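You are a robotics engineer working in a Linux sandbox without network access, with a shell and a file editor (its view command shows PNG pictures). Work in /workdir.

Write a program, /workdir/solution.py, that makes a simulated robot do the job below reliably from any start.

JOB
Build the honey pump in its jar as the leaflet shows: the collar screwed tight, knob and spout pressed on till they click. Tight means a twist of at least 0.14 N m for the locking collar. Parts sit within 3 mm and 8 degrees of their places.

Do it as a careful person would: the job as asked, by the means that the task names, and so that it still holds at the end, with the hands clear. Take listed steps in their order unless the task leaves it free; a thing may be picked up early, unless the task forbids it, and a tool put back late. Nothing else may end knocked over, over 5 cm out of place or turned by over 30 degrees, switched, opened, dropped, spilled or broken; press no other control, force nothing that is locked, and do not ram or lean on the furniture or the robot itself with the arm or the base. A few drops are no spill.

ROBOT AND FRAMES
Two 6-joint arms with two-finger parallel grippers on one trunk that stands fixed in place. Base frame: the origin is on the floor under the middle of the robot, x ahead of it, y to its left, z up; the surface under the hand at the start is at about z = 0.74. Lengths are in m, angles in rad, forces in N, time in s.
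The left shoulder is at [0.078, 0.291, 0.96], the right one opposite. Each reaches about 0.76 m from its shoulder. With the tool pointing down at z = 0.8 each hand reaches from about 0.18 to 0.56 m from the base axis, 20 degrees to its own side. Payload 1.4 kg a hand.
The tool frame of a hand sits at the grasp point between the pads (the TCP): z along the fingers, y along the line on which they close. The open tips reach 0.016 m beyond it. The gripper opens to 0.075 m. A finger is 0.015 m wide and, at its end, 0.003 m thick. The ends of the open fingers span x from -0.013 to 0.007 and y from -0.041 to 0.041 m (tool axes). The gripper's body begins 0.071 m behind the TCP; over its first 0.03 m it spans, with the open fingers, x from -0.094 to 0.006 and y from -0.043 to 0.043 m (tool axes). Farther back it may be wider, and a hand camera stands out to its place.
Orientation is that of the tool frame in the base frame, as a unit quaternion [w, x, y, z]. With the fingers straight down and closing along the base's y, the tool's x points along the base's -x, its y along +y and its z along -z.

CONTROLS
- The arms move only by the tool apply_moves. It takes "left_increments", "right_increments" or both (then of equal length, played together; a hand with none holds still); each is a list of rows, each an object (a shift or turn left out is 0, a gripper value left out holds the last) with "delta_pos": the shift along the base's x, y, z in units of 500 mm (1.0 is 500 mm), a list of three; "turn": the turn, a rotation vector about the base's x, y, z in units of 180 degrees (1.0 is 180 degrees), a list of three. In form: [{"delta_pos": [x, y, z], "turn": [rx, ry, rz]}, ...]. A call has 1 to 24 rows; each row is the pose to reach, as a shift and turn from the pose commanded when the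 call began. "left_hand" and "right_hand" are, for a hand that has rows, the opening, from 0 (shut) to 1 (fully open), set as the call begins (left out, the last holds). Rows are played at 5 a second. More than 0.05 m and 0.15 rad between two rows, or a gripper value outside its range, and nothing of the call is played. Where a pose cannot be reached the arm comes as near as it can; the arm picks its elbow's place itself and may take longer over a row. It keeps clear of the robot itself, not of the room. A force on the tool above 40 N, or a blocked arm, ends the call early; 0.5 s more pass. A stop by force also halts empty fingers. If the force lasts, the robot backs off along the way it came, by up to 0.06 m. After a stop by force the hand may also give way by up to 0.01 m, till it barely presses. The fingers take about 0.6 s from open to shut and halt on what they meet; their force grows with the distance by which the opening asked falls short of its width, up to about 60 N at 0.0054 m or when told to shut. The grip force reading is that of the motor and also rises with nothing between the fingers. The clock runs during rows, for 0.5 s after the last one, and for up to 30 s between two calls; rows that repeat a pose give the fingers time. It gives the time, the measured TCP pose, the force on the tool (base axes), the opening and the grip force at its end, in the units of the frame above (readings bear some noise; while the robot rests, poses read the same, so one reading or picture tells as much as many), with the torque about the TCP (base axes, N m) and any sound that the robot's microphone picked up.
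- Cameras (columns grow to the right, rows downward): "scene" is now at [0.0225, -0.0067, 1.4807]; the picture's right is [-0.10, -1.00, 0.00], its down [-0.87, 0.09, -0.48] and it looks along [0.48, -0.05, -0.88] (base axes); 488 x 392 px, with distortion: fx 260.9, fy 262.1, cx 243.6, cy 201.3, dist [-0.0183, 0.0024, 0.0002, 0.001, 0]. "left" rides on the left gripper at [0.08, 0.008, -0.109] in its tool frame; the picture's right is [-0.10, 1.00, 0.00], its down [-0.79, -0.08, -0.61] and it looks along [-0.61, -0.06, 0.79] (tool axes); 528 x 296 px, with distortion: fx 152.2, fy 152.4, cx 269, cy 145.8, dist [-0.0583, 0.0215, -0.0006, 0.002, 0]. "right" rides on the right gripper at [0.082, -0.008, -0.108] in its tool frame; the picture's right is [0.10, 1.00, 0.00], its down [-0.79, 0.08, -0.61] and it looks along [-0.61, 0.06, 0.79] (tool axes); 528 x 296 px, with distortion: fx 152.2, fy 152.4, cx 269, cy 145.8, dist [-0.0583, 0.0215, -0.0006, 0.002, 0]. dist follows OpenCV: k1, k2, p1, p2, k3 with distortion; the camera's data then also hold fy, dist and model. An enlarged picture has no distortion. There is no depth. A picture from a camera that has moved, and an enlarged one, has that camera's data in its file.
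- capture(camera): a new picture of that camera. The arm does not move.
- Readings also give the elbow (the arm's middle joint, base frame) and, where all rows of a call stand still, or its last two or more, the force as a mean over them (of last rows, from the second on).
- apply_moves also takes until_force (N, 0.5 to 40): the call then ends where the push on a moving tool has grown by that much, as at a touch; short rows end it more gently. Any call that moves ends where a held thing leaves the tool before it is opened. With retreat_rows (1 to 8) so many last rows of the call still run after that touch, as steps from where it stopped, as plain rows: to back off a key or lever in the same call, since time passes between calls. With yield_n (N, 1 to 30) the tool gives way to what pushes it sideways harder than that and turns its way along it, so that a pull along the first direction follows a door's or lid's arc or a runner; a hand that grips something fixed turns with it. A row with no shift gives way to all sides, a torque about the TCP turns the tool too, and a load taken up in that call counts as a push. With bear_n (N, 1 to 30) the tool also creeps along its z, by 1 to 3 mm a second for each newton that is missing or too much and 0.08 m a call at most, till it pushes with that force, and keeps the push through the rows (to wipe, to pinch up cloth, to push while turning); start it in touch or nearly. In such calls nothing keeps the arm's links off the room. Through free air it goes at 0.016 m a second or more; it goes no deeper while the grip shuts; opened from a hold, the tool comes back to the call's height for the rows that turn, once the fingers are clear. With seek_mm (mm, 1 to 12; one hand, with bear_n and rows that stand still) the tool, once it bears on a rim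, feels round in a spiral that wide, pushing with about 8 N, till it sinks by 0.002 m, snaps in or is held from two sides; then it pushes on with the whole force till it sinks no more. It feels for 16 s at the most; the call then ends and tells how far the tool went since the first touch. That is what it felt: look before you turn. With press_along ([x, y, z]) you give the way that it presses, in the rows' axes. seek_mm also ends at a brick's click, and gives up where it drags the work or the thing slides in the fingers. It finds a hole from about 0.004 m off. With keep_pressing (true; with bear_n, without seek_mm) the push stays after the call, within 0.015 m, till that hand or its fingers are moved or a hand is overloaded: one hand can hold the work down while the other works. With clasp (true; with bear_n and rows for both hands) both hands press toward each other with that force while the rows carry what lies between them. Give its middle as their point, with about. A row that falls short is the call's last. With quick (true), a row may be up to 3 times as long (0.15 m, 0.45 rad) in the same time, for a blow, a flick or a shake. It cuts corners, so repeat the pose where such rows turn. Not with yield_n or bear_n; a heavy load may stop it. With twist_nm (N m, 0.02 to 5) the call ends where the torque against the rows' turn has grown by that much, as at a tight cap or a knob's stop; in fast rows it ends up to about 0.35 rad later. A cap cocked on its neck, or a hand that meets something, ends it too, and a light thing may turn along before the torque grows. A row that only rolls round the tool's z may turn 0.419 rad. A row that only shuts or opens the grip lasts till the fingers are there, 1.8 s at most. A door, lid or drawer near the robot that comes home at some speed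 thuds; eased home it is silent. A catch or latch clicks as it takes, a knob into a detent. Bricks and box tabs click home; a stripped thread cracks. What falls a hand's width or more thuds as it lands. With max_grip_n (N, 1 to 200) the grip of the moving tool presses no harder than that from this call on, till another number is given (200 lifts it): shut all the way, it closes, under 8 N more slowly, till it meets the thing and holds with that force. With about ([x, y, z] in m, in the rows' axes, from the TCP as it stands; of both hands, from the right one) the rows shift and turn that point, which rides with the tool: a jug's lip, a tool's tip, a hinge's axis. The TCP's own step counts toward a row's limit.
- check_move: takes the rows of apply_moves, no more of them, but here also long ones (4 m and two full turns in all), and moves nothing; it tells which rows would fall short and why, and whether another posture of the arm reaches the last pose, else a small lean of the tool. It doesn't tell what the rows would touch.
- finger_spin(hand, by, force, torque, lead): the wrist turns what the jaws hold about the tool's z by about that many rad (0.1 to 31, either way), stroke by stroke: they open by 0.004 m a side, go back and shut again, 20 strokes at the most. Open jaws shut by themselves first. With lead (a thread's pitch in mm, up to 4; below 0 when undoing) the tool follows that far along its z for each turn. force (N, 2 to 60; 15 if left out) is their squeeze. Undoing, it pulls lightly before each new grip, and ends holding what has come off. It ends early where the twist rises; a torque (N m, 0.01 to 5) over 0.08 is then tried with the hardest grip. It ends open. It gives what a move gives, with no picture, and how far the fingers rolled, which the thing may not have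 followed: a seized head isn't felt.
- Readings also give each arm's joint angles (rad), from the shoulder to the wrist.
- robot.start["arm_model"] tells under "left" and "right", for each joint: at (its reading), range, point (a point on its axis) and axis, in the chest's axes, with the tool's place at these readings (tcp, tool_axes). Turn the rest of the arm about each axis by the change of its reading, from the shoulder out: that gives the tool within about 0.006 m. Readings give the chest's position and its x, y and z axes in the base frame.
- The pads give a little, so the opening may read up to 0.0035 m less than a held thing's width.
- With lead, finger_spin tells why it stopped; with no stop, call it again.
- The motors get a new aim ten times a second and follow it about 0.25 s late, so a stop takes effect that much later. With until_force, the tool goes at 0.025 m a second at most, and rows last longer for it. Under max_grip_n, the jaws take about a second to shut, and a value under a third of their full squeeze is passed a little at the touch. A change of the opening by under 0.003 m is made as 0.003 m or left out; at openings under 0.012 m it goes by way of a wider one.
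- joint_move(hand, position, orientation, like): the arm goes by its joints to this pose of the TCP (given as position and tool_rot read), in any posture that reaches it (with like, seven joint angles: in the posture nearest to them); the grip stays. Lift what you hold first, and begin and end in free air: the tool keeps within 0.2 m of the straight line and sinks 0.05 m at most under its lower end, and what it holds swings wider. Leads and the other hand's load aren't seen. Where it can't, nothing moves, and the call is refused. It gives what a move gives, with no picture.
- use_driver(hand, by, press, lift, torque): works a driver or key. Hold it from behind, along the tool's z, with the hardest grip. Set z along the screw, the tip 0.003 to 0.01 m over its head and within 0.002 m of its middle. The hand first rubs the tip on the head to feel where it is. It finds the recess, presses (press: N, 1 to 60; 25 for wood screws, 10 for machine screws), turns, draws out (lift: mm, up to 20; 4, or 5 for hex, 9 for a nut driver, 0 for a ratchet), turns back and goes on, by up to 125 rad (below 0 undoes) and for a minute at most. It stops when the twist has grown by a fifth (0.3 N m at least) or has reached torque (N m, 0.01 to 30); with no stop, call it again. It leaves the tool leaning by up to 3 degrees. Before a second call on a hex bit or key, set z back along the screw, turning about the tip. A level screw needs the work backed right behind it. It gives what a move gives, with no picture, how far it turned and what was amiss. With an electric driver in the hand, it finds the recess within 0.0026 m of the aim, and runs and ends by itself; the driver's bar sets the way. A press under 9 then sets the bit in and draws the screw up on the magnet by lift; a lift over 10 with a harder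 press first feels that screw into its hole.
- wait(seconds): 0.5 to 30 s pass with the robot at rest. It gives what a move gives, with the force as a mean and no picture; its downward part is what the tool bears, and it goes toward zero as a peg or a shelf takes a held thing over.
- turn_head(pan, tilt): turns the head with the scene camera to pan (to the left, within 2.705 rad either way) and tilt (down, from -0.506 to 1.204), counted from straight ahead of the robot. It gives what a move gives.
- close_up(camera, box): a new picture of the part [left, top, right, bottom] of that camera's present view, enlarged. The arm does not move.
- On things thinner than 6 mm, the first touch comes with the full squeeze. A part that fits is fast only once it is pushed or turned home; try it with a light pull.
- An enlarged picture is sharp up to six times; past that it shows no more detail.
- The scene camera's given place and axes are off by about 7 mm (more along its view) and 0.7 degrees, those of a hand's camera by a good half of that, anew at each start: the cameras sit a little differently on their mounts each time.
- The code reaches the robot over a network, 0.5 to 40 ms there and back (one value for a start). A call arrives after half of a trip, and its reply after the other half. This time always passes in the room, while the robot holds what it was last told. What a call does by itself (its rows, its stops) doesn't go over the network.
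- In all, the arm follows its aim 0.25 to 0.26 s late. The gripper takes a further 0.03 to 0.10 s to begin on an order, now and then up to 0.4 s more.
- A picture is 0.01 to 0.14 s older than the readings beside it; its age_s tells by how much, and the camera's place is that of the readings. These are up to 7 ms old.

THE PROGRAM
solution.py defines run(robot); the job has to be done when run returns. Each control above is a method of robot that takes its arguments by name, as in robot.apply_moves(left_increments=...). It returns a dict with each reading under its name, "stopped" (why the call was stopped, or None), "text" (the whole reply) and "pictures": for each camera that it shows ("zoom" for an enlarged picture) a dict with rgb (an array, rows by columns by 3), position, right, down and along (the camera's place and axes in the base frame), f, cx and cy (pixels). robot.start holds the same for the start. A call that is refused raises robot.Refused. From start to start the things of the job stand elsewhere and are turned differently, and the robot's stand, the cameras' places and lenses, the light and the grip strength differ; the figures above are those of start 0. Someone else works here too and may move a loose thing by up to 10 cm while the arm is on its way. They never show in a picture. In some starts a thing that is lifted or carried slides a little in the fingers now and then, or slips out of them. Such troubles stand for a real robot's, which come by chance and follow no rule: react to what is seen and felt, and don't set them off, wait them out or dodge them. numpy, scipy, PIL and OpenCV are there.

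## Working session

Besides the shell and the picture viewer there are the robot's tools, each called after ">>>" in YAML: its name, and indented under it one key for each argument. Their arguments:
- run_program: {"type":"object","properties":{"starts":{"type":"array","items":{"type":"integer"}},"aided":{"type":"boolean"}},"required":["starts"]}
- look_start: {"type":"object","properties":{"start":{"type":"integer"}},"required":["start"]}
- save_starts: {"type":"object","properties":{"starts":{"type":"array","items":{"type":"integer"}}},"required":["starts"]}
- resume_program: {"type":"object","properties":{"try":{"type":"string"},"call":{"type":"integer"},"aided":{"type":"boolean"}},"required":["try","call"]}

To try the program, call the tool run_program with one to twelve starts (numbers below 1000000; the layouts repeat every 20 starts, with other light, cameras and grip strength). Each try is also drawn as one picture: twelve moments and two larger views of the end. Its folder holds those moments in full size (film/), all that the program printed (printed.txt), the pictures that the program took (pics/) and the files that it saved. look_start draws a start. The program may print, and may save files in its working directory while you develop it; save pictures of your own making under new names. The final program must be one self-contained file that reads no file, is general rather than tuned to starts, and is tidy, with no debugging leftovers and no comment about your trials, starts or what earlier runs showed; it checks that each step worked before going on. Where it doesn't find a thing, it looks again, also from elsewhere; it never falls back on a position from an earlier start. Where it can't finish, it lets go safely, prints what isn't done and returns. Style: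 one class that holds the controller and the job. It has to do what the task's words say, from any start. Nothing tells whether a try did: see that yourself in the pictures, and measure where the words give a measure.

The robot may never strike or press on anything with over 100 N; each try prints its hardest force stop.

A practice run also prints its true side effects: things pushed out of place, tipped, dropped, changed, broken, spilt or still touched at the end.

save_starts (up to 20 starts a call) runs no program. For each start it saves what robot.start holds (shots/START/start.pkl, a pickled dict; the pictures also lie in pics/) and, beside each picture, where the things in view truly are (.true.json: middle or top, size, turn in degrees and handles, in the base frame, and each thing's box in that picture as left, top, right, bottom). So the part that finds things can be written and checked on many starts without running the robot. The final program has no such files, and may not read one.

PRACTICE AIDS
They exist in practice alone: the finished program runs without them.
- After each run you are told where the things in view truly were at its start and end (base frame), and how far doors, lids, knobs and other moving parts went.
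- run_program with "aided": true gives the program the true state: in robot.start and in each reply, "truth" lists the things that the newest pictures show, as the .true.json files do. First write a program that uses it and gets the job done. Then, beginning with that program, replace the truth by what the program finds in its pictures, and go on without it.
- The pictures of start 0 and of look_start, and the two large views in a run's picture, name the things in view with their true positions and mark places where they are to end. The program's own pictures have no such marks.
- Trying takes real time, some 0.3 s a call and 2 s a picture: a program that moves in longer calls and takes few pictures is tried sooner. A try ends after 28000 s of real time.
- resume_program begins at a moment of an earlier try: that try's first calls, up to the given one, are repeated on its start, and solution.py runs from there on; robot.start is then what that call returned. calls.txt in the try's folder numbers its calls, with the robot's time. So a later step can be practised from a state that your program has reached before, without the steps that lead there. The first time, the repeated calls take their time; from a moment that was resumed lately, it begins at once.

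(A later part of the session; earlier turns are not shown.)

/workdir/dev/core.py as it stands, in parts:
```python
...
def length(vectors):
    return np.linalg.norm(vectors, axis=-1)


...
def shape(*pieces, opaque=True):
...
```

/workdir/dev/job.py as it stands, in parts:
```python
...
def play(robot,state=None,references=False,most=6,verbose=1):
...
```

>>> run_program:
  starts: [3,0,1,9]

```text
start 3: the program ran to its end; ended at 462 s after 312 calls; force stops 0; side effects: none; picture: runs/041_start3/film.png
truly, at the start (base frame, m): pump body middle [0.421, 0.097, 0.81], turned -10.0 degrees; valve ball middle [0.29, 0.12, 0.768], turned -90.0 degrees; valve ball middle [0.29, 0.03, 0.768], turned -90.0 degrees; pump spring middle [0.538, 0.128, 0.767], turned -32.0 degrees; pump plunger middle [0.451, 0.179, 0.796], turned -64.0 degrees; jar lid middle [0.492, -0.3, 0.768], turned 6.0 degrees; portion ring middle [0.336, -0.082, 0.759], turned -25.0 degrees; locking collar middle [0.228, -0.26, 0.761], turned -5.0 degrees; pump knob middle [0.367, -0.341, 0.766], turned 110.0 degrees; pump spout middle [0.238, -0.356, 0.752], turned -119.0 degrees; honey jar middle [0.415, -0.085, 0.799], turned -90.0 degrees; pump board middle [0.385, -0.085, 0.77], turned -90.0 degrees; green staff t-shirt middle [0.4, -0.505, 0.784], its own corners (two of the hem, then the upper outer ends) [[0.304, -0.523, 0.742], [0.415, -0.489, 0.741], [0.306, -0.603, 0.749], [0.324, -0.443, 0.741]], the middle of its top edge [0.506, -0.535, 0.746], 12% lying open
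truly, at the end (base frame, m): pump body middle [0.423, -0.089, 0.822], turned -98.0 degrees; valve ball middle [0.421, -0.103, 0.766], turned -139.0 degrees; pump spring middle [0.416, 0.037, 0.781], turned -114.0 degrees; pump plunger middle [0.386, -0.121, 0.816], turned 74.0 degrees; jar lid middle [0.492, -0.3, 0.768], turned 6.0 degrees; portion ring middle [0.336, -0.082, 0.759], turned -25.0 degrees; locking collar middle [0.228, -0.26, 0.761], turned -5.0 degrees; pump knob middle [0.367, -0.341, 0.766], turned 111.0 degrees; pump spout middle [0.238, -0.356, 0.752], turned -119.0 degrees; green staff t-shirt middle [0.4, -0.505, 0.784], its own corners (two of the hem, then the upper outer ends) [[0.304, -0.523, 0.742], [0.415, -0.489, 0.741], [0.306, -0.603, 0.749], [0.324, -0.443, 0.741]], the middle of its top edge [0.506, -0.535, 0.746], 12% lying open
Trouble: the left hand has met something.
Trouble: the spring was not where it had been.
Trouble: the plunger is not home.
Trouble: no hand can get at the plunger.
CRASH KeyError('too many troubles')
real 617 cpu 101

start 0: the program ran to its end; ended at 1145 s after 809 calls; force stops 0; side effects: none; picture: runs/041_start0/film.png
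truly, at the start (base frame, m): pump body middle [0.565, 0.084, 0.81], turned 104.0 degrees; valve ball middle [0.34, 0.17, 0.768], turned -90.0 degrees; valve ball middle [0.34, 0.08, 0.768], turned -90.0 degrees; pump spring middle [0.398, 0.25, 0.767], turned -44.0 degrees; pump plunger middle [0.459, 0.147, 0.796], turned -19.0 degrees; jar lid middle [0.53, -0.26, 0.768], turned -83.0 degrees; portion ring middle [0.316, -0.119, 0.759], turned 73.0 degrees; locking collar middle [0.426, -0.319, 0.761], turned 44.0 degrees; pump spout middle [0.281, 0.003, 0.757], turned 167.0 degrees; honey jar middle [0.465, -0.035, 0.799], turned -90.0 degrees; pump board middle [0.435, -0.035, 0.77], turned -90.0 degrees
truly, at the end (base frame, m): pump plunger middle [0.466, -0.014, 0.879], turned -12.0 degrees; jar lid middle [0.465, -0.034, 0.858], turned -91.0 degrees; portion ring middle [0.466, -0.014, 0.88], turned 60.0 degrees; locking collar middle [0.466, -0.015, 0.861], turned 159.0 degrees; pump knob middle [0.466, -0.014, 0.924], turned 123.0 degrees; pump spout middle [0.427, -0.06, 0.876], turned -91.0 degrees; green staff t-shirt middle [0.45, -0.455, 0.784], its own corners (two of the hem, then the upper outer ends) [[0.354, -0.473, 0.742], [0.465, -0.439, 0.741], [0.356, -0.553, 0.749], [0.374, -0.393, 0.741]], the middle of its top edge [0.556, -0.485, 0.746], 12% lying open; folded green t-shirt middle [0.455, -0.794, 0.769], turned -89.0 degrees
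Trouble: the body was not where it had been.
Trouble: the spout is not home.
The pump is built.
real 1859 cpu 183

start 1: the program ran to its end; ended at 789 s after 490 calls; force stops 0; side effects: hp lid is still touched; picture: runs/041_start1/film.png
truly, at the start (base frame, m): pump body middle [0.669, 0.083, 0.81], turned 71.0 degrees; valve ball middle [0.44, 0.12, 0.768], turned -90.0 degrees; valve ball middle [0.44, 0.03, 0.768], turned -90.0 degrees; pump spring middle [0.477, 0.053, 0.781], turned 20.0 degrees; pump plunger middle [0.496, 0.197, 0.782], turned 69.0 degrees; jar lid middle [0.547, -0.312, 0.768], turned 93.0 degrees; portion ring middle [0.381, -0.305, 0.745], turned 59.0 degrees; locking collar middle [0.45, -0.331, 0.767], turned -20.0 degrees; pump knob middle [0.385, -0.04, 0.761], turned -153.0 degrees; pump spout middle [0.392, -0.21, 0.766], turned 19.0 degrees; honey jar middle [0.565, -0.085, 0.799], turned -90.0 degrees; pump board middle [0.535, -0.085, 0.77], turned -90.0 degrees
truly, at the end (base frame, m): pump body middle [0.566, -0.084, 0.814], turned -90.0 degrees; pump plunger middle [0.565, -0.064, 0.879], turned 31.0 degrees; jar lid middle [0.55, -0.251, 0.802], turned 150.0 degrees; portion ring middle [0.381, -0.305, 0.745], turned 59.0 degrees; locking collar middle [0.45, -0.331, 0.767], turned -20.0 degrees; pump knob middle [0.384, -0.041, 0.761], turned -157.0 degrees; pump spout middle [0.392, -0.21, 0.766], turned 19.0 degrees; honey jar middle [0.565, -0.085, 0.799], turned -90.0 degrees; pump board middle [0.535, -0.085, 0.77], turned -90.0 degrees; green staff t-shirt middle [0.55, -0.505, 0.784], its own corners (two of the hem, then the upper outer ends) [[0.454, -0.523, 0.742],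 [0.565, -0.489, 0.741], [0.456, -0.603, 0.749], [0.474, -0.443, 0.741]], the middle of its top edge [0.656, -0.535, 0.746], 12% lying open; pump leaflet middle [0.852, -0.062, 0.873], turned -97.0 degrees
Trouble: the body slipped out of the fingers.
Trouble: the body was not where it had been.
Trouble: the right arm can't reach that far.
Trouble: the right arm did not get through.
CRASH KeyError('too many troubles')
real 1027 cpu 167

start 9: the program ran to its end; ended at 1277 s after 807 calls; force stops 0; side effects: none; picture: runs/041_start9/film.png
truly, at the start (base frame, m): pump body middle [0.41, 0.084, 0.81], turned 174.0 degrees; valve ball middle [0.39, 0.02, 0.768], turned -90.0 degrees; valve ball middle [0.39, -0.07, 0.768], turned -90.0 degrees; pump spring middle [0.62, -0.08, 0.781], turned -118.0 degrees; pump plunger middle [0.431, -0.006, 0.796], turned 148.0 degrees; jar lid middle [0.564, -0.38, 0.768], turned 127.0 degrees; portion ring middle [0.425, -0.136, 0.759], turned -97.0 degrees; locking collar middle [0.356, -0.33, 0.767], turned -176.0 degrees; pump knob middle [0.645, -0.233, 0.752], turned 101.0 degrees; pump spout middle [0.346, -0.449, 0.754], turned -147.0 degrees; honey jar middle [0.515, -0.185, 0.799], turned -90.0 degrees; pump board middle [0.485, -0.185, 0.77], turned -90.0 degrees
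truly, at the end (base frame, m): pump body middle [0.515, -0.184, 0.814], turned -92.0 degrees; pump plunger middle [0.515, -0.164, 0.879], turned 119.0 degrees; jar lid middle [0.514, -0.184, 0.858], turned -91.0 degrees; portion ring middle [0.516, -0.165, 0.88], turned -88.0 degrees; locking collar middle [0.516, -0.164, 0.861], turned -89.0 degrees; pump knob middle [0.645, -0.233, 0.752], turned 101.0 degrees; pump spout middle [0.346, -0.449, 0.754], turned -147.0 degrees; honey jar middle [0.515, -0.185, 0.799], turned -90.0 degrees; pump board middle [0.485, -0.185, 0.77], turned -90.0 degrees; pump leaflet middle [0.837, -0.147, 0.873], turned -87.0 degrees; green staff t-shirt middle [0.5, -0.605, 0.784], its own corners (two of the hem, then the upper outer ends) [[0.404, -0.623, 0.742], [0.515, -0.589, 0.741], [0.406, -0.703, 0.749], [0.424, -0.543, 0.741]], the middle of its top edge [0.606, -0.635, 0.746], 12% lying open
Trouble: the left hand has met something.
Trouble: the right arm did not get through.
Trouble: the ring is not home.
Trouble: no hand can get at the knob.
CRASH KeyError('too many troubles')
real 2081 cpu 199
```

```bash
cd /workdir
cut -c1-190 runs/041_start3/log.txt | sed -n 1,200p | grep -v "line_up\|== state" | tail -60
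```

```text
[222] confirm plunger left 0.40 1.5/0 [ 0.2  0.2  0.   0.   0.  20.5]
[222] plan plunger left [1.11 0.56] w 9.7 tilt 52 head -65 at [ 36.4 265.3   0. ] [ 0. -0.  1.] 0s
[226] confirm plunger left 0.14 1.5/0 [ 0. -0. -0. -0. -0. -0.]
[231]   grasp 9.7 -> 9.0  60N
[235] measure plunger slip [-2.2 -0.2 -0.1  0.  -0.1 -0. ] at [ 35.1 266.   41.1] [ 0.3 -0.1] agree [0.79 0.81]
[235] put plunger left tilt 52 head -64 35.0 cost 0.5
[242] measure plunger slip [ 0.1  0.   0.1 -0.1  0.3  0.1] at [ -2.8  25.  137.3] [ 0.4 -0.6] agree [0.78 0.67 0.78] host [-2.1  1.2  4.3] [-0.  -0.1 -3.2]
[250] measure plunger slip [-0.3 -0.   0.3  0.   0.5 -0. ] at [ -0.9  21.8 120.6] [ 0.4 -0.4] agree [0.72 0.67 0.72] host [-2.2 -0.6  4.4] [-0.  -0.1 -3.1]
[263] measure plunger slip [ 0.  -0.  -0.2 -0.   0.   0.1] at [ -0.4  21.1 120.3] [-0.1 -0.1] agree [0.75 0.65 0.68] host [-1.4 -1.2  4.4] [-0.  -0.  -1.8]
[271] measure plunger slip [ 0.4  0.  -0.4  0.1 -0.7 -0.1] at [ -1.1  18.5 121.8] [0.  0.8] agree [0.75 0.67 0.71] host [ 0.7 -1.5  4.4] [-0.  -0.  -3.2]
[276]   in, offset [  7.3 -12.1 -15.5] helpers 1
[283] watch plunger 0.26 nowhere [0.29 0.39 0.11]
[283] TROUBLE install_plunger RuntimeError('the plunger is not home') install
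[289] watch plunger 0.22 nowhere [0.15 0.28]
[308] survey plun 0.22 354.1/95 | lid 0.95 0.4/0 | coll 0.59 1.5/1 | ring 1.73 0.7/0 | knob 1.01 0.6/0 | spou 0.37 2.6/0
[311] confirm plunger right 0.18 369.8/95 [ -1.3  11.8 100.   78.2 151.8 -17.1]
[311] TROUBLE install_plunger RuntimeError('no hand can get at the plunger') plan_pick < pick < bring < install
[312] TROUBLE install_plunger RuntimeError('no hand can get at the plunger') plan_pick < pick < bring < install
Traceback (most recent call last):
  File "/workdir/dev/job.py", line 51, in logged
    try: step(*a)
         ~~~~^^^^
  File "/workdir/dev/job.py", line 100, in install
    super().install(part)
    ~~~~~~~~~~~~~~~^^^^^^
  File "/workdir/dev/core.py", line 1777, in install
    arm, turn, depth = self.bring(part)
                       ~~~~~~~~~~^^^^^^
  File "/workdir/dev/core.py", line 1736, in bring
    self.pick(part)
    ~~~~~~~~~^^^^^^
  File "/workdir/dev/core.py", line 1543, in pick
    arm, grip, width = self.plan_pick(part)
                       ~~~~~~~~~~~~~~^^^^^^
  File "/workdir/dev/job.py", line 75, in plan_pick
    t=time.process_time(); arm,g,w=r=super().plan_pick(part); P(s.tag(),'plan',part.name,arm.name,np.round(s.cost,2),'w %.1f'%(w/MM),desc(placed(part.chain)@g),'at',where(part),'%.0fs'%(time
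                                     ~~~~~~~~~~~~~~~~~^^^^^^
  File "/workdir/dev/core.py", line 1534, in plan_pick
    raise RuntimeError(f"no hand can get at the {part.name}")
RuntimeError: no hand can get at the plunger

During handling of the above exception, another exception occurred:

Traceback (most recent call last):
  File "/workdir/dev/job.py", line 142, in play
    try: J.build()
         ~~~~~~~^^
  File "/workdir/dev/core.py", line 1859, in build
    while tasks and self.persist(*tasks[0][1:]):
                    ~~~~~~~~~~~~^^^^^^^^^^^^^^^
  File "/workdir/dev/job.py", line 59, in persist
    ok=super().persist(logged,*a)
  File "/workdir/dev/core.py", line 1846, in persist
    step(*arguments)
    ~~~~^^^^^^^^^^^^
  File "/workdir/dev/job.py", line 57, in logged
    if s.trouble_count>s.most_troubles: raise KeyError('too many troubles')
                                        ^^^^^^^^^^^^^^^^^^^^^^^^^^^^^^^^^^^
KeyError: 'too many troubles'
```

```bash
cd /workdir && grep -h "peer" runs/041_*/log.txt | cut -c1-120; for s in 0 1 9; do echo "--- $s"; grep -B3 "TROUBLE" runs/041_start$s/log.txt | cut -c1-220; done
```

```text
[124] peer first ball True n 0 spot 0 rim 158/187 ratio 0.00 eye [  4.  19. 289.]
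[159] peer first ball True n 0 spot 0 rim 177/211 ratio 0.00 eye [  2.  21. 288.]
[162] peer second ball True n 0 spot 0 rim 183/228 ratio 0.00 eye [ -1. -24. 278.]
[207] peer second ball True n 0 spot 0 rim 194/211 ratio 0.00 eye [  1. -26. 280.]
[210] peer spring True n 0 spot 0 rim 160/192 ratio 0.00 eye [  1.  19. 288.]
[249] peer spring True n 0 spot 0 rim 232/239 ratio 0.00 eye [  0.  19. 288.]
[159] peer first ball True n 0 spot 0 rim 196/208 ratio 0.00 eye [  3.  17. 287.]
[200] peer first ball True n 0 spot 0 rim 214/248 ratio 0.00 eye [  1.  14. 283.]
[204] peer second ball True n 0 spot 0 rim 227/234 ratio 0.00 eye [  3. -28. 272.]
[296] peer second ball True n 0 spot 0 rim 168/197 ratio 0.00 eye [  3. -26. 236.]
[299] peer spring True n 0 spot 0 rim 157/190 ratio 0.00 eye [  2.  28. 254.]
[352] peer spring True n 0 spot 0 rim 207/226 ratio 0.00 eye [  1.  21. 286.]
[73] peer first ball True n 0 spot 0 rim 180/234 ratio 0.00 eye [  1.  21. 287.]
[106] peer first ball True n 0 spot 0 rim 166/183 ratio 0.00 eye [  1.  21. 287.]
[109] peer second ball True n 0 spot 0 rim 150/142 ratio 0.00 eye [  2. -24. 278.]
[165] peer second ball True n 0 spot 0 rim 150/142 ratio 0.00 eye [ -3. -23. 277.]
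[168] peer spring True n 0 spot 0 rim 170/194 ratio 0.00 eye [ -1.  21. 287.]
[218] peer spring True n 0 spot 0 rim 92/61 ratio 0.00 eye [  1.  22. 287.]
[123] peer first ball True n 0 spot 0 rim 182/199 ratio 0.00 eye [ -0.  19. 285.]
[156] peer first ball True n 0 spot 0 rim 176/180 ratio 0.00 eye [ -2.  21. 282.]
[159] peer second ball True n 0 spot 0 rim 200/205 ratio 0.00 eye [  1. -28. 280.]
[234] peer second ball True n 0 spot 0 rim 167/184 ratio 0.00 eye [  1. -24. 279.]
[237] peer spring True n 0 spot 0 rim 167/180 ratio 0.00 eye [ -3.  19. 286.]
[341] peer spring True n 0 spot 0 rim 158/178 ratio 0.00 eye [  0.  21. 286.]
--- 0
[32] confirm body left 0.25 0.8/0 [-0.1 -0.   0.   0.  -0.   0. ]
[32] plan body left [6.88 0.69] w 31.6 tilt 60 head -76 at [100.8 119.3   0. ] [  -0.    -0.  -166.2] 7s
[36] confirm body left 0.07  GONE
[36] TROUBLE install_body RuntimeError('the body was not where it had been') pick < bring < install
--
[721] !! ['stops so far: 1'] 
[722] !! ['stops so far: 1'] 
[727] watch spout 0.65 [ -1.2 -25.4 110.4] [ 1.5 -3.3 -1.8] [0.71 0.63 0.62]
[727] TROUBLE install_spout RuntimeError('the spout is not home') install
--- 1
[43]   grasp 31.6 -> 31.7  54N
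[47] measure body slip [ 0.1 -0.2 -1.9 -0.9 -1.6 -0.1] at [ 96.6 172.4  24.8] [ 0.7 -0.6] agree [0.79 0.82]
[48] !! ['stopped in row 4 (left hand): the held thing left the tool; the commanded pose is now the measured one'] 
[48] TROUBLE install_body RuntimeError('the body slipped out of the fingers') send < drive < follow < travel < set_down < bring < install
--
[95] !! ['stops so far: 1'] 
[96] !! ['stops so far: 1'] 
[98] confirm body right 0.06  GONE
[98] TROUBLE install_body RuntimeError('the body was not where it had been') pick < bring < install
--
[224] !! ['stops so far: 1'] 
[225] !! ['stops so far: 1'] 
[230] measure second ball slip [  3.3  -0.1   0.6   0.  -18.    0. ] at [  4.7 -28.7 140.2] [-16.1  -8.4] agree [0.9  0.84 0.  ] host [0.3 0.2 3.5] [0.  0.  0.4]
[230] TROUBLE install_second_ball RuntimeError("the right arm can't reach that far") drive < glide < align < put < install
--
[464]   grasp 9.5 -> 11.3  55N
[465] !! ['stops so far: 1'] 
[468] measure lid slip [-0.4 -0.2  0.6  0.2 -0.3  0.2] at [ -16.4 -164.3   34.7] [1.1 0.2] agree [0.86 0.9 ]
[468] TROUBLE install_lid RuntimeError('the right arm did not get through') travel < set_down < bring < install
--
[486]   grasp 9.5 -> 11.3  55N
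[487] !! ['stops so far: 1'] 
[490] measure lid slip [-0.3 -0.3  0.  -0.2 -0.2  0.3] at [ -15.8 -166.3   34.6] [0.6 0.2] agree [0.86 0.91]
[490] TROUBLE install_lid RuntimeError('the right arm did not get through') travel < set_down < bring < install
--- 9
[285]   line_up 8 [ 2.2 -0.2 -1.3] -> [ 0.9 -1.6  1.9]
[290] measure spring slip [ 0.  -0.   0.   0.6 -0.3  0.2] at [  1.1  19.5 124.4] [-0.2  0.6] agree [0.54 0.58 0.5 ] host [0.2 0.8 4.9] [-0.2 -0.1  0.2]
[293]   line_up 3 [ 1.1 -1.6  2.6] -> [ 2.6 -1.3  8. ]
[293] TROUBLE install_spring RuntimeError('the left hand has met something') line_up < align < put < install
--
[455]   grasp 48.8 -> 49.4  48N
[459] measure lid slip [-1.1  0.  -1.7 -0.3 -0.3 -1.1] at [  60.9 -208.7   31.6] [ 1.3 -0.2] agree [0.74 0.71]
[459] put lid right tilt 30 head -0 14.0 cost 3.7
[459] TROUBLE install_lid RuntimeError('the right arm did not get through') travel < put < install
--
[786] measure ring slip [ 1.  -0.2 -2.   0.6  0.4  0.4] at [  0.3  19.9 186.9] [1.  0.4] agree [0.8 0. ] host [ 1.  20.5 83.8] [-0.01 -0.    1.  ]
[788]   in, offset [ -0.6   1.6 -24.6] helpers 0
[793] watch ring 0.82 [  0.2  20.2 124.5] [-0.    0.02  1.  ] [0.82 0.  ]
[793] TROUBLE install_ring RuntimeError('the ring is not home') install
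--
[800] DONE install_ring t=0
== state ring at call 800
[803] confirm knob right 0.21 3.6/73 [ -1.   -2.7  -2.3 -27.4 -13.4 -79.2]
[803] TROUBLE install_knob RuntimeError('no hand can get at the knob') plan_pick < pick < bring < install
[807] confirm knob right 0.69 5.2/45 [-0.8  0.8  3.5 19.9 21.5 41.6]
[807] TROUBLE install_knob RuntimeError('no hand can get at the knob') plan_pick < pick < bring < install
```

```bash
cd /workdir && cat > lg <<'E'
#!/bin/bash
# lg RUN from to : log lines between two calls
awk -v a=$2 -v b=$3 '/^\[[0-9]+\]/{n=substr($1,2,length($1)-2)+0} n>=a&&n<=b' runs/$1/log.txt | grep -v "stops so far: [0-9]*'\] $\|== state\|^  \|^$" | sed 's/  */ /g; s/\[ /[/g; s/ \]/]/g' | cut -c1-${4:-190}
E
chmod +x lg; ./lg 041_start3 0 283
```

```text
[7] DONE find_kit t=0
[27] survey body 0.69 0.9/0 | firs 0.21 | seco 0.17 | spri 0.42 2.5/0 | plun 0.60 1.2/0 | lid 1.05 0.6/0 | coll 0.54 1.6/2 | ring 1.81 0.6/0 | knob 1.23 2.0/0 | spou 0.45 1.3/0
[27] DONE find_parts t=27
[30] confirm body left 0.32 0.6/0 [-0.3 0.3 0. 0. 0. 0.1]
[30] plan body right [1.57 0.56] w 31.6 tilt 38 head 80 at [6.1 182.6 0.] [0. -0. 80.1] 0s
[35] confirm body right 0.28 0.5/0 [-0. -0.1 0. -0. -0. -0.1]
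[37] line_up 1 [-2.6 -1.1 -0.9] -> [-0.6 0.7 2.2]
[40] grasp 31.6 -> 31.7 58N
[44] measure body slip [-2.8 -0.3 0.5 0.1 0.7 -0.] at [1.8 173.9 30.9] [1.4 2.4] agree [0.6 0.67]
[44] put body right tilt 39 head 0 16.0 cost 0.8
[51] measure body slip [1.3 0.3 -1.8 0.1 -0.8 -0.1] at [-5.7 2. 113.5] [0.3 0.2] agree [0.64 0.66 0.61]
[58] measure body slip [-0.3 -0.1 0.9 0.2 -0.1 0.1] at [-3. -0.3 79.] [0.3 -0.] agree [0.64 0.7 0.61]
[60] line_up 1 [-3.5 0.3 -0.8] -> [-1.2 0.3 0.1]
[62] in, offset [0.1 1. -13.6] helpers 1
[69] watch body 0.62 [0.8 0.6 4.3] [0. 0. 0.1] [0.61 0.61 0.77]
[69] DONE install_body t=0
[73] peer first ball True n 0 spot 0 rim 180/234 ratio 0.00 eye [1. 21. 287.]
[77] confirm first ball left 0.51 [-0.3 -0.1 1. 0. 0. 0.]
[77] plan first ball right [3.44 0.71] w 16.0 tilt 23 head 75 at [-125.2 115.1 14.7] [0. 0. 1.] 1s
[82] confirm first ball right 0.50 [-0.1 -0.6 -0.6 0. 0. 0.]
[86] grasp 16.0 -> 15.0 18N
[90] measure first ball slip [-3.6 0.3 2.9 0. 8. -0.] at [-126.7 115.6 52.] [2. 8.] agree [0.81 0.]
[90] put first ball right tilt 31 head 30 0.0 cost 1.7
[97] measure first ball slip [3.3 0.1 -2.7 -0. -6. 0.] at [-2.5 18.9 149.] [-5. -3.2] agree [0.7 0.49 0.] host [0.4 0.9 4.3] [-0. -0. 0.1]
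[99] line_up 1 [0.9 -1.2 0.6] -> [-0.1 -0.1 0.4]
[100] in, offset [-0.9 0.7 -1.6] helpers 1
[101] !! ['heard: thud'] 
[106] peer first ball True n 0 spot 0 rim 166/183 ratio 0.00 eye [1. 21. 287.]
[106] DONE install_first_ball t=0
[109] peer second ball True n 0 spot 0 rim 150/142 ratio 0.00 eye [2. -24. 278.]
[113] confirm second ball left 0.47 [-0.3 -0.4 2.6 0. 0. 0.]
[113] plan second ball right [3.48 0.79] w 16.0 tilt 30 head 75 at [-125.1 205.5 14.9] [0. 0. 1.] 1s
[118] confirm second ball right 0.56 [-0.1 -0.4 -0.9 0. 0. 0.]
[122] grasp 16.0 -> 15.0 18N
[126] measure second ball slip [-3.2 -0.4 5.4 -0. 2. 0.] at [-125.4 207.7 48.7] [1. 2.4] agree [0.58 0.]
[126] put second ball right tilt 33 head 30 2.0 cost 1.2
[133] measure second ball slip [0.8 0.5 -4.9 0. 8. -0.] at [-6.9 -27.8 140.2] [7.5 4.7] agree [0.77 0.51 0.] host [-1.3 1.1 4.3] [-0. -0. -2.6]
[136] line_up 2 [0. -1.7 1.9] -> [0.2 -0.2 -1.3]
[141] measure second ball slip [5.6 -0.1 -5.1 0. -8. -0.] at [-7.5 -27.4 121.4] [-7. -3.7] agree [0.36 0.6 0.] host [-0.9 0.3 4.3] [-0. -0. -1.]
[144] line_up 3 [-5. -1.2 0.4] -> [-0. 0.1 0.7]
[149] measure second ball slip [-2.3 0.2 2.8 0. -4. 0.] at [2.5 -24.1 120.] [-3.3 -1.9] agree [0.64 0.28 0.] host [-0.6 1.2 4.3] [-0. -0. -2.9]
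[152] line_up 3 [4.9 0.8 -1.] -> [-0.1 -0.6 0.4]
[157] measure second ball slip [13.6 -0.1 5.8 -0. -2. 0.] at [-9.4 -29.5 109.7] [-2. -1.] agree [0.2 0.31 0.01] host [-2.1 2.2 4.3] [-0.1 -0.1 -3.8]
[158] line_up 1 [-5.2 -5.8 -11.3] -> [-0.8 0.2 0.9]
[159] in, offset [-0.2 1.1 -0.5] helpers 1
[160] !! ['heard: thud'] 
[165] peer second ball True n 0 spot 0 rim 150/142 ratio 0.00 eye [-3. -23. 277.]
[165] DONE install_second_ball t=0
[168] peer spring True n 0 spot 0 rim 170/194 ratio 0.00 eye [-1. 21. 287.]
[172] confirm spring left 0.19 2.1/0 [-0.6 0.3 0. 0. 0. -2.7]
[172] plan spring left [1.68 0.49] w 22.0 tilt 38 head 2 at [124.2 214.6 41.] [0. -0. -1.] 2s
[176] confirm spring left 0.24 1.5/0 [0.3 0.7 -0. 0. 0. -3.1]
[178] line_up 1 [1.7 -2.7 1.1] -> [-1.4 0.9 0.1]
[184] line_up 5 [-0.4 2.5 0.6] -> [-0.8 -0.8 0.5]
[186] grasp 22.0 -> 20.9 17N
[190] measure spring slip [2. -0.2 1. -0.8 -1.3 -1.3] at [119.4 212.6 75.] [0.3 0.1] agree [0.64 0.62]
[190] put spring left tilt 37 head -65 22.0 cost 1.1
[197] measure spring slip [-1.4 -0.2 2.6 -0.5 0.7 -0.6] at [-0.5 20.3 199.4] [-0.1 0.6] agree [0.55 0.51 0.43] host [-2.2 2.7 4.3] [-0.1 -0.1 -3.6]
[200] line_up 2 [4.8 -1.7 8.6] -> [2.3 -3.1 7.8]
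[200] TROUBLE install_spring RuntimeError('the left hand has met something') line_up < align < put < install
[206] set_down True [3.2 119.8 53.1] [-0.01 -0.01 -1.] ()
[210] confirm spring left 0.22 152.4/0 [-2.6 3.2 -1.9 1. 0.5 -166.3]
[210] plan spring left [1.67 0.51] w 22.0 tilt 45 head -74 at [0.7 123.1 55.] [0. 0. -1.] 3s
[214] confirm spring left 0.03 GONE
[214] TROUBLE install_spring RuntimeError('the spring was not where it had been') pick < bring < install
[218] peer spring True n 0 spot 0 rim 92/61 ratio 0.00 eye [1. 22. 287.]
[218] DONE install_spring t=0
[222] confirm plunger left 0.40 1.5/0 [0.2 0.2 0. 0. 0. 20.5]
[222] plan plunger left [1.11 0.56] w 9.7 tilt 52 head -65 at [36.4 265.3 0.] [0. -0. 1.] 0s
[226] confirm plunger left 0.14 1.5/0 [0. -0. -0. -0. -0. -0.]
[228] line_up 1 [-2. 0.3 -2.5] -> [0.4 -0.5 0.3]
[231] grasp 9.7 -> 9.0 60N
[235] measure plunger slip [-2.2 -0.2 -0.1 0. -0.1 -0.] at [35.1 266. 41.1] [0.3 -0.1] agree [0.79 0.81]
[235] put plunger left tilt 52 head -64 35.0 cost 0.5
[242] measure plunger slip [0.1 0. 0.1 -0.1 0.3 0.1] at [-2.8 25. 137.3] [0.4 -0.6] agree [0.78 0.67 0.78] host [-2.1 1.2 4.3] [-0. -0.1 -3.2]
[245] line_up 2 [-2.6 2.9 -3.9] -> [0.2 0.1 -1.]
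[250] measure plunger slip [-0.3 -0. 0.3 0. 0.5 -0.] at [-0.9 21.8 120.6] [0.4 -0.4] agree [0.72 0.67 0.72] host [-2.2 -0.6 4.4] [-0. -0.1 -3.1]
[258] line_up 8 [0.3 2.4 -0.7] -> [0.5 0.9 -0.9]
[263] measure plunger slip [0. -0. -0.2 -0. 0. 0.1] at [-0.4 21.1 120.3] [-0.1 -0.1] agree [0.75 0.65 0.68] host [-1.4 -1.2 4.4] [-0. -0. -1.8]
[266] line_up 3 [0.4 2.3 -1.] -> [-0.4 -0. 0.3]
[271] measure plunger slip [0.4 0. -0.4 0.1 -0.7 -0.1] at [-1.1 18.5 121.8] [0. 0.8] agree [0.75 0.67 0.71] host [0.7 -1.5 4.4] [-0. -0. -3.2]
[274] line_up 3 [-2.9 0.1 0.4] -> [0.1 0.2 0.5]
[276] in, offset [7.3 -12.1 -15.5] helpers 1
[283] watch plunger 0.26 nowhere [0.29 0.39 0.11]
[283] TROUBLE install_plunger RuntimeError('the plunger is not home') install
```

```bash
cd /workdir && cat > sv.py <<'E'
import sys,cv2,numpy as np
run=sys.argv[1]; ims=[cv2.imread(f'runs/{run}/s/{int(n):04d}.jpg') if n.isdigit() else cv2.imread(f'runs/{run}/{n}') for n in sys.argv[2:]]
rows=[[]]
for im in ims:
    if sum(i.shape[1] for i in rows[-1])+im.shape[1]>1600 and rows[-1]: rows.append([])
    rows[-1].append(im)
H=lambda r:max(i.shape[0] for i in r)
rows=[np.hstack([np.pad(i,((0,H(r)-i.shape[0]),(0,0),(0,0))) for i in r]) for r in rows]
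w=max(r.shape[1] for r in rows)
cv2.imwrite('/tmp/a.png',np.vstack([np.pad(r,((0,0),(0,w-r.shape[1]),(0,0))) for r in rows]))
E
python3 sv.py 041_start3 133 141 157 197
```

```text
(no output)
```

View /tmp/a.png

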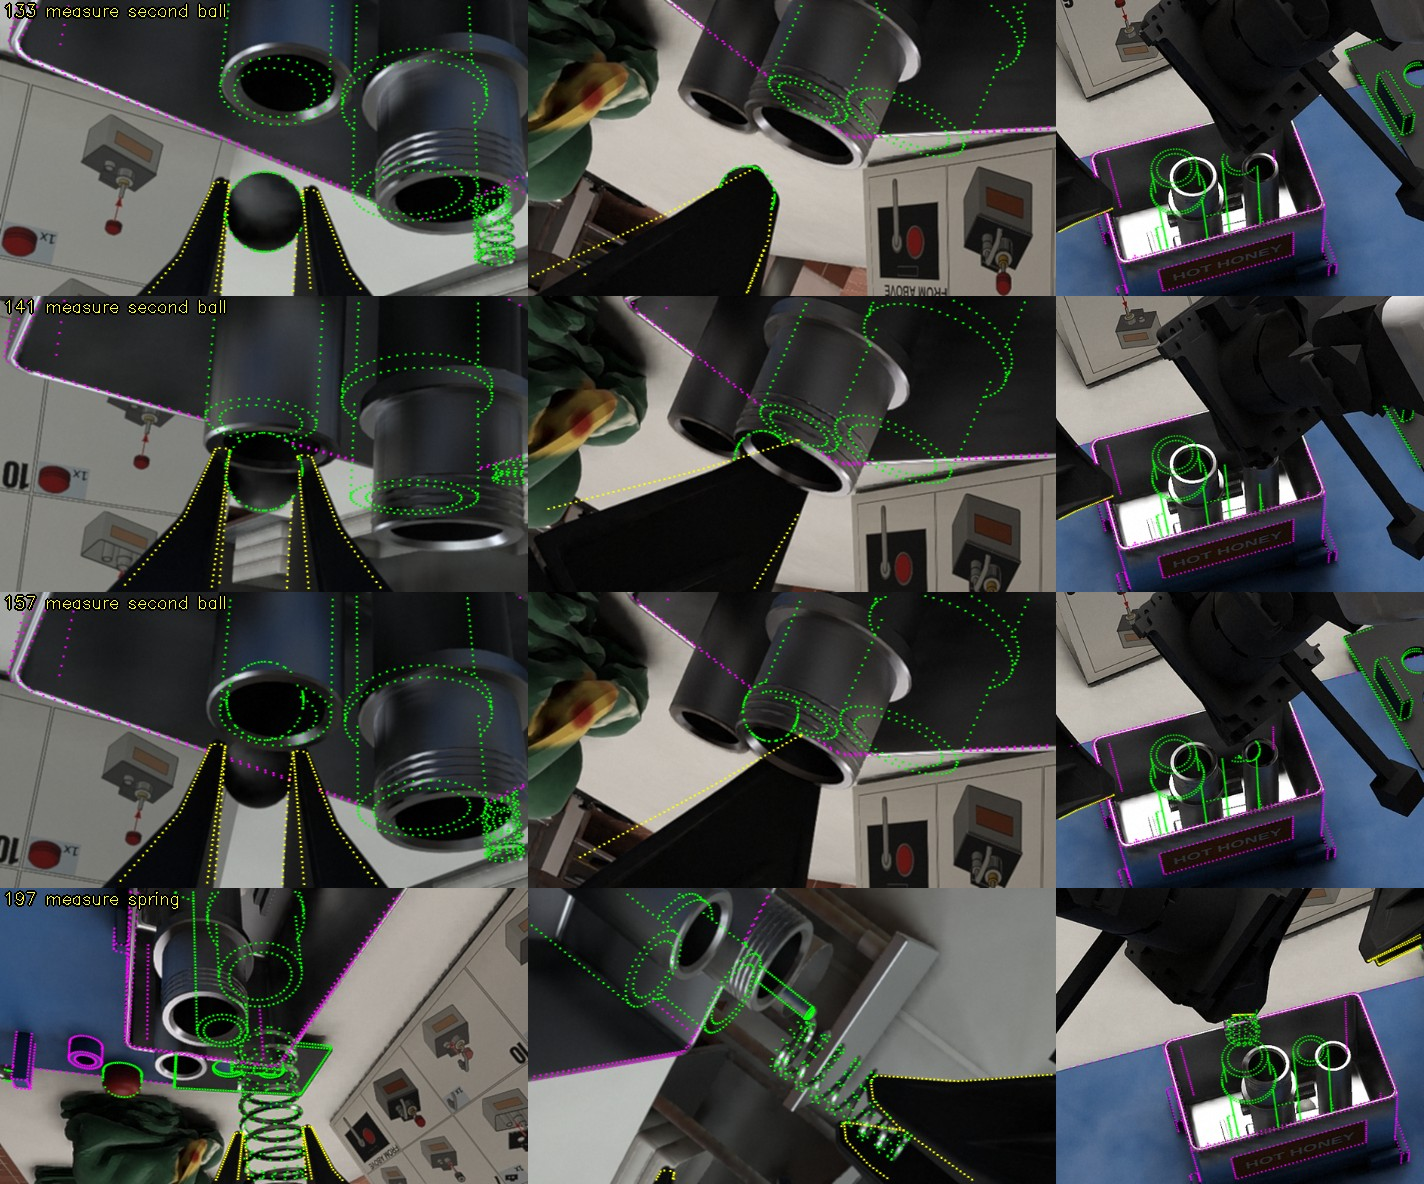

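```bash
cd /workdir && python3 sv.py 041_start3 69 97 73 106 109 && ls runs/041_start3/pics | sed -n '1,400p' | grep png | tr '\n' ' ' | cut -c1-1500
```

```text
000_left.png 000_right.png 000_scene.png 003_scene.png 004_zoom.png 005_zoom.png 006_zoom.png 007_zoom.png 008_zoom.png 009_zoom.png 010_zoom.png 011_zoom.png 013_left.png 014_zoom.png 015_zoom.png 018_left.png 019_zoom.png 023_right.png 024_zoom.png 025_zoom.png 028_right.png 029_zoom.png 033_left.png 034_zoom.png 040_right.png 041_zoom.png 049_right.png 050_zoom.png 051_zoom.png 056_right.png 057_zoom.png 058_left.png 059_zoom.png 060_zoom.png 063_right.png 064_zoom.png 065_left.png 066_zoom.png 067_zoom.png 076_right.png 077_zoom.png 078_left.png 079_zoom.png 080_zoom.png 084_right.png 085_zoom.png 089_left.png 090_zoom.png 096_right.png 097_zoom.png 104_right.png 105_zoom.png 106_zoom.png 110_right.png 111_zoom.png 112_left.png 113_zoom.png 114_zoom.png 124_right.png 125_zoom.png 127_right.png 128_zoom.png 131_left.png 132_zoom.png 137_right.png 138_zoom.png 145_right.png 146_zoom.png 147_zoom.png 151_right.png 152_zoom.png 153_left.png 154_zoom.png 155_zoom.png 160_right.png 161_zoom.png 162_left.png 163_zoom.png 164_zoom.png 168_right.png 169_zoom.png 170_left.png 171_zoom.png 172_zoom.png 177_right.png 178_zoom.png 179_left.png 180_zoom.png 181_zoom.png 189_right.png 190_zoom.png 192_right.png 193_zoom.png 196_left.png 197_zoom.png 201_left.png 202_zoom.png 215_left.png 216_zoom.png 217_zoom.png 221_left.png 222_zoom.png 223_right.png 224_zoom.png 225_zoom.png 238_left.png 239_zoom.png 243_left.png 244_zoom.png 247_right.png 248_zoom.png 252_left.png 253_zoom.png 256_l
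```

View /tmp/a.png

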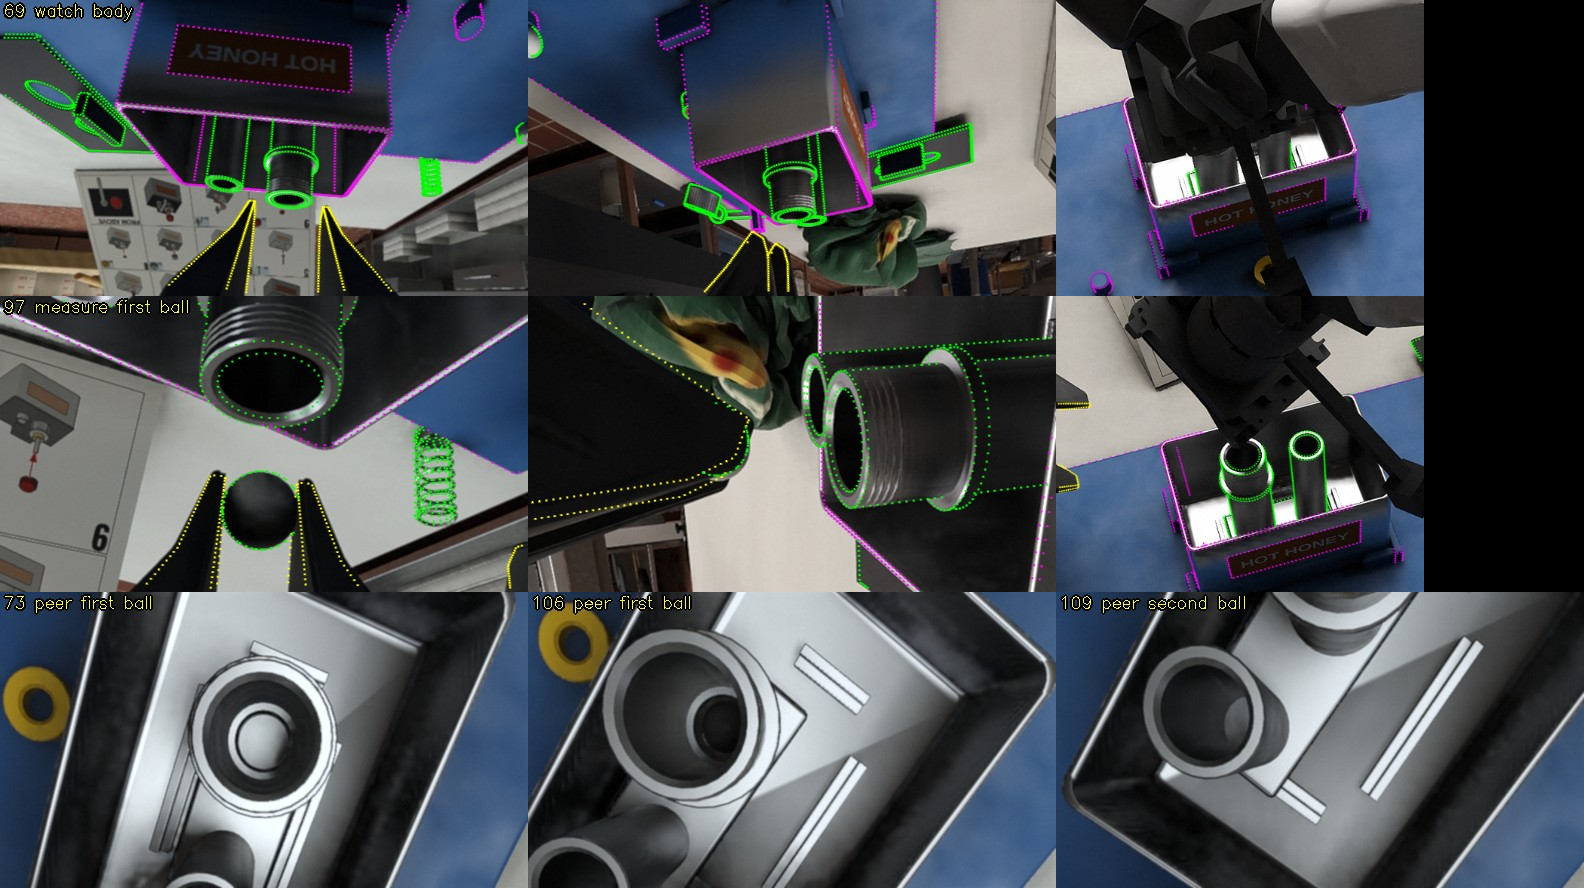

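```bash
cd /workdir && ./lg 041_start9 237 345 170 | grep -v "peer\|confirm\|grasp"; echo; ./lg 041_start0 690 810 170 | grep -v "peer\|confirm\|grasp"; grep -h "line_up" runs/041_start[019]/log.txt | awk '{print $3}' | sort | uniq -c | tr '\n' ' '
```

```text
[240] plan spring left [2.25 0.82] w 22.0 tilt 60 head -62 at [105.4 104.9 0.] [0. -0. 1.] 1s
[254] line_up 8 [6.1 -0.8 -0.2] -> [4.4 -3.5 10.5]
[263] line_up 8 [7.9 -1.1 11.3] -> [6.8 -5.2 16.2]
[269] measure spring slip [-1.1 -0.1 0.5 0.8 1. 1.] at [105.6 108. 29.7] [0.7 -1.7] agree [0.6 0.58]
[269] put spring left tilt 62 head -59 30.0 cost 0.6
[276] measure spring slip [-0.5 -0.3 1.1 0.4 0.8 0.3] at [1.3 22. 134.4] [0.8 -1.8] agree [0.55 0.59 0.44] host [0.2 0.7 4.9] [-0.2 -0.1 -0.]
[285] line_up 8 [2.2 -0.2 -1.3] -> [0.9 -1.6 1.9]
[290] measure spring slip [0. -0. 0. 0.6 -0.3 0.2] at [1.1 19.5 124.4] [-0.2 0.6] agree [0.54 0.58 0.5] host [0.2 0.8 4.9] [-0.2 -0.1 0.2]
[293] line_up 3 [1.1 -1.6 2.6] -> [2.6 -1.3 8.]
[293] TROUBLE install_spring RuntimeError('the left hand has met something') line_up < align < put < install
[299] set_down True [-142.2 73.7 -1.2] [-0. -0.01 1.] ()
[304] plan spring right [1.54 0.47] w 22.0 tilt 30 head 55 at [-144.4 73.1 55.] [0. -0. -1.] 2s
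[316] measure spring slip [-1.1 0.2 0.7 0.3 0.2 0.5] at [-143.5 72.5 95.5] [0.2 -0.3] agree [0.61 0.77]
[316] put spring right tilt 30 head 16 22.0 cost 1.0
[320] measure spring slip [0.2 -0.1 -0.3 0.5 -0.5 0.6] at [-0.2 21.3 197.1] [0.5 -0.2] agree [0.65 0.48] host [0.1 0.6 4.9] [-0.2 -0.1 0.6]
[325] line_up 4 [-1.5 0.8 0.1] -> [-0.4 -0.2 -0.1]
[328] measure spring slip [-0.1 0.1 0.1 0.4 -0.1 0.7] at [-0.7 20.1 176.5] [0.4 -0.2] agree [0.63 0.5] host [0. 0.6 4.9] [-0.2 -0.1 0.7]
[331] line_up 3 [0. -1. -0.3] -> [-0.5 -0.1 0.4]
[334] measure spring slip [0. 0. 0. 0.4 0.1 0.6] at [-0.6 20.7 177.2] [-0.1 -0.3] agree [0.63 0.54] host [0.1 0.6 4.9] [-0.2 -0.1 0.7]
[336] in, offset [-0.2 0.7 -20.9] helpers 0
[341] DONE install_spring t=0
[344] plan plunger right [0.89 0.47] w 9.7 tilt 52 head 66 at [-84.8 179.4 0.] [0. 0. 1.] 0s

[696] measure spout slip [-2.5 -0.1 3.5 -3.3 3.7 -1.7] at [-1.2 -22.5 146.9] [-0.3 3.9] agree [0.65 0.57 0.55] host [-0.4 0.1 4.] [-0.1 -0. -0.7]
[700] line_up 3 [-0.9 -1. -3.1] -> [-0.2 -0.2 -0.5]
[705] measure spout slip [-0.2 0.3 -0.1 -0.5 0.1 -0.2] at [-1. -26.8 128.4] [0.2 0.2] agree [0.63 0.62 0.52] host [-0.9 0.2 4.1] [-0.1 -0. -1.3]
[706] line_up 1 [0.5 -1.2 -0.5] -> [0.1 -0.6 -1.1]
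[711] measure spout slip [0. -0. 0.3 0. -0.3 0.1] at [-1.7 -26.2 127.8] [0.2 -0.1] agree [0.6 0.58 0.52] host [-1. -0. 4.1] [-0.1 -0. -1.4]
[713] in, offset [0.8 0.3 -11.8] helpers 1
[714] glide 8 [-0.7 1.4 4.9] F [-0.5, -2.7, 10.3] [0.08, 0.07, -0.01]
[715] glide 12 [-0.9 1.2 5.] F [0.9, 0.1, 13.5] [0.16, 0.15, -0.03]
[716] glide 16 [-1.3 1.5 4.9] F [0.5, -0.2, 17.3] [0.2, 0.18, -0.06]
[717] glide 20 [-2.5 1.4 4.2] F [1.6, 1.6, 20.7] [0.3, 0.21, -0.04]
[718] glide 24 [-3.2 1.1 2.] F [1.9, 1.0, 23.0] [0.3, 0.25, -0.04]
[719] !! ['stops so far: 1', 'stopped in row 3 (right hand): the arm was blocked (hand on something outside); the commanded pose is now the '] 
[719] glide 28 [0.3 4.7 17.1] F [-0.3, -2.6, 0.7] [-0.03, 0.01, 0.02]
[727] watch spout 0.65 [-1.2 -25.4 110.4] [1.5 -3.3 -1.8] [0.71 0.63 0.62]
[727] TROUBLE install_spout RuntimeError('the spout is not home') install
[736] watch spout 0.69 [-1. -25.9 110.2] [-2.5 -3.2 -1.6] [0.7 0.69]
[740] watch spout 0.72 [-0.8 -25.9 109.6] [-2.4 -3.1 -1.6] [0.73 0.71]
[740] plan spout right [2.14 0.89] w 10.6 tilt 56 head -3 at [-0.8 -25.9 109.6] [-2.4 -3.1 -1.6] 0s
[745] watch spout 0.72 [-0.6 -26.1 109.7] [0.6 -3.3 -2.6] [0.72 0.]
[747] line_up 1 [-2.4 1.3 -1.9] -> [-0. 1.1 0.9]
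[751] line_up 3 [0.1 1.8 -0.3] -> [-0.1 -0.5 0.7]
[757] measure spout slip [-1.4 0.6 8.6 0.8 -4.7 -1.5] at [6.9 -27.6 142.9] [-7.5 1.8] agree [0.57 0.]
[757] put spout right tilt 48 head -0 17.0 cost 0.6
[764] measure spout slip [-5.3 -0.1 -5.2 -1.4 14.2 -0.5] at [-12. -24.8 151.1] [14.3 -0.6] agree [0.32 0.48 0.] host [-0.7 0.1 4.1] [-0.1 -0. -1.]
[770] line_up 5 [-0.5 -3.9 -4.4] -> [-0.8 -0.1 -1.]
[775] measure spout slip [4.5 -0.2 -3. 0.1 -9.5 0.5] at [-2.2 -26.2 128.2] [-9.5 0.4] agree [0.56 0.62 0.] host [-0.8 -0.1 4.1] [-0.1 -0. -1.2]
[779] line_up 4 [1.9 -0.4 -0.4] -> [-0.1 0.3 0.5]
[784] measure spout slip [-0.1 -0.6 0.1 0. -0.1 0.8] at [-0.8 -26.8 129.5] [-0.3 -0.9] agree [0.57 0.72 0.] host [-1.1 0.2 4.1] [-0.1 -0. -1.5]
[788] line_up 4 [1.1 -1. 0.7] -> [0.5 0.6 0.1]
[793] measure spout slip [0.2 0.1 -0.3 -0.1 0.1 0.1] at [-2.1 -24.1 128.9] [0.1 -0.3] agree [0.57 0.69 0.] host [-1.1 0.1 4.1] [-0.1 -0. -1.5]
[794] line_up 1 [-0.3 1.7 0.1] -> [-0.3 0.4 -0.9]
[796] in, offset [0.4 0.3 -14.] helpers 1
[797] glide 8 [-0.2 0.3 1.8] F [-1.8, -1.4, 9.3] [-0.01, -0.07, -0.02]
[798] glide 12 [0.3 0.6 1.4] F [-1.8, -0.4, 13.4] [0.01, -0.08, -0.03]
[799] glide 16 [-0.4 2.7 1.3] F [-2.8, -1.3, 18.5] [0.09, -0.04, 0.12]
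[807] watch spout 0.63 [-1.2 -25.8 109.4] [-0.1 -1.1 -1.7] [0.66 0.61 0.]
[807] DONE install_spout t=0
     26 1      16 2      11 3      10 4       5 5       4 6       3 7      17 8       1 install_spring 
```

```bash
cd /workdir && grep -h survey runs/041_start[019]/log.txt | cut -c1-230; python3 sv.py 041_start9 803 807 && python3 - <<'E'
import cv2,numpy as np
a=cv2.imread('/tmp/a.png'); b=cv2.imread('/workdir/runs/041_start0/s/0036.jpg'); cv2.imwrite('/tmp/a.png',np.hstack([a,b]))
E
```

```text
[29] survey body 0.77 0.7/0 | firs 0.43  | seco 0.35  | spri 0.36 0.9/0 | plun 0.99 0.6/0 | lid 0.65 0.7/0 | coll 0.44 5.0/2 | ring 1.78 0.6/0 | knob 0.88 4.8/78 | spou 0.48 3.2/0
[57] survey body 0.88 0.3/0 | firs 0.41  | seco 0.23  | spri 0.29 1.1/0 | plun 0.94 0.6/0 | lid 0.82 1.2/0 | coll 0.45 2.1/1 | ring 1.99 0.7/0 | knob 0.80 4.4/73 | spou 0.46 3.5/-1
[29] survey body 0.78 0.5/0 | firs 0.49  | seco 0.33  | spri 0.70 0.8/0 | plun 0.60 1.0/0 | lid 0.63 0.4/0 | coll 0.45 1.6/0 | ring 1.18 1.3/0 | knob 1.54 1.9/-6 | spou 0.43 2.9/0
[68] survey body 0.81 1.7/0 | firs 0.32  | seco 0.45  | spri 0.29 0.9/0 | plun 0.44 1.4/0 | lid 0.77 0.5/0 | coll 0.45 1.5/0 | ring 1.07 1.3/0 | knob 1.37 2.3/-8 | spou 0.52 2.9/0
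[118] survey body 0.87 295.9/0 | firs 0.25  | seco 0.49  | spri 0.41 1.6/0 | plun 0.54 1.2/0 | lid 0.68 0.6/0 | coll 0.41 1.5/0 | ring 1.05 1.4/0 | knob 1.49 2.0/-7 | spou 0.59 2.7/0
[29] survey body 0.47 1.1/0 | firs 0.32  | seco 0.21  | spri 0.43 0.5/0 | plun 0.86 0.9/0 | lid 1.09 1.4/0 | coll 0.86 1.1/0 | ring 1.70 0.7/0 | knob 0.81 5.2/46 | spou 0.45 2.3/-7
[53] survey body 0.53 1.0/0 | firs 0.31  | seco 0.11  | spri 0.51 0.5/0 | plun 0.73 0.8/0 | lid 1.10 1.3/0 | coll 1.05 1.2/0 | ring 1.95 0.6/0 | knob 0.93 5.0/45 | spou 0.47 2.7/-7
[75] survey body 0.77 1.0/0 | firs 0.38  | seco 0.21  | spri 1.06 0.7/0 | plun 0.88 0.9/0 | lid 1.74 1.6/0 | coll 1.44 1.2/0 | ring 2.70 0.8/0 | knob 1.20 4.8/46 | spou 0.49 2.8/-7
[186] survey seco 0.31  | spri 0.34 0.8/0 | plun 0.81 0.9/0 | lid 1.17 1.2/0 | coll 0.89 1.3/0 | ring 1.69 0.9/0 | knob 0.81 4.9/46 | spou 0.45 2.4/-7
```

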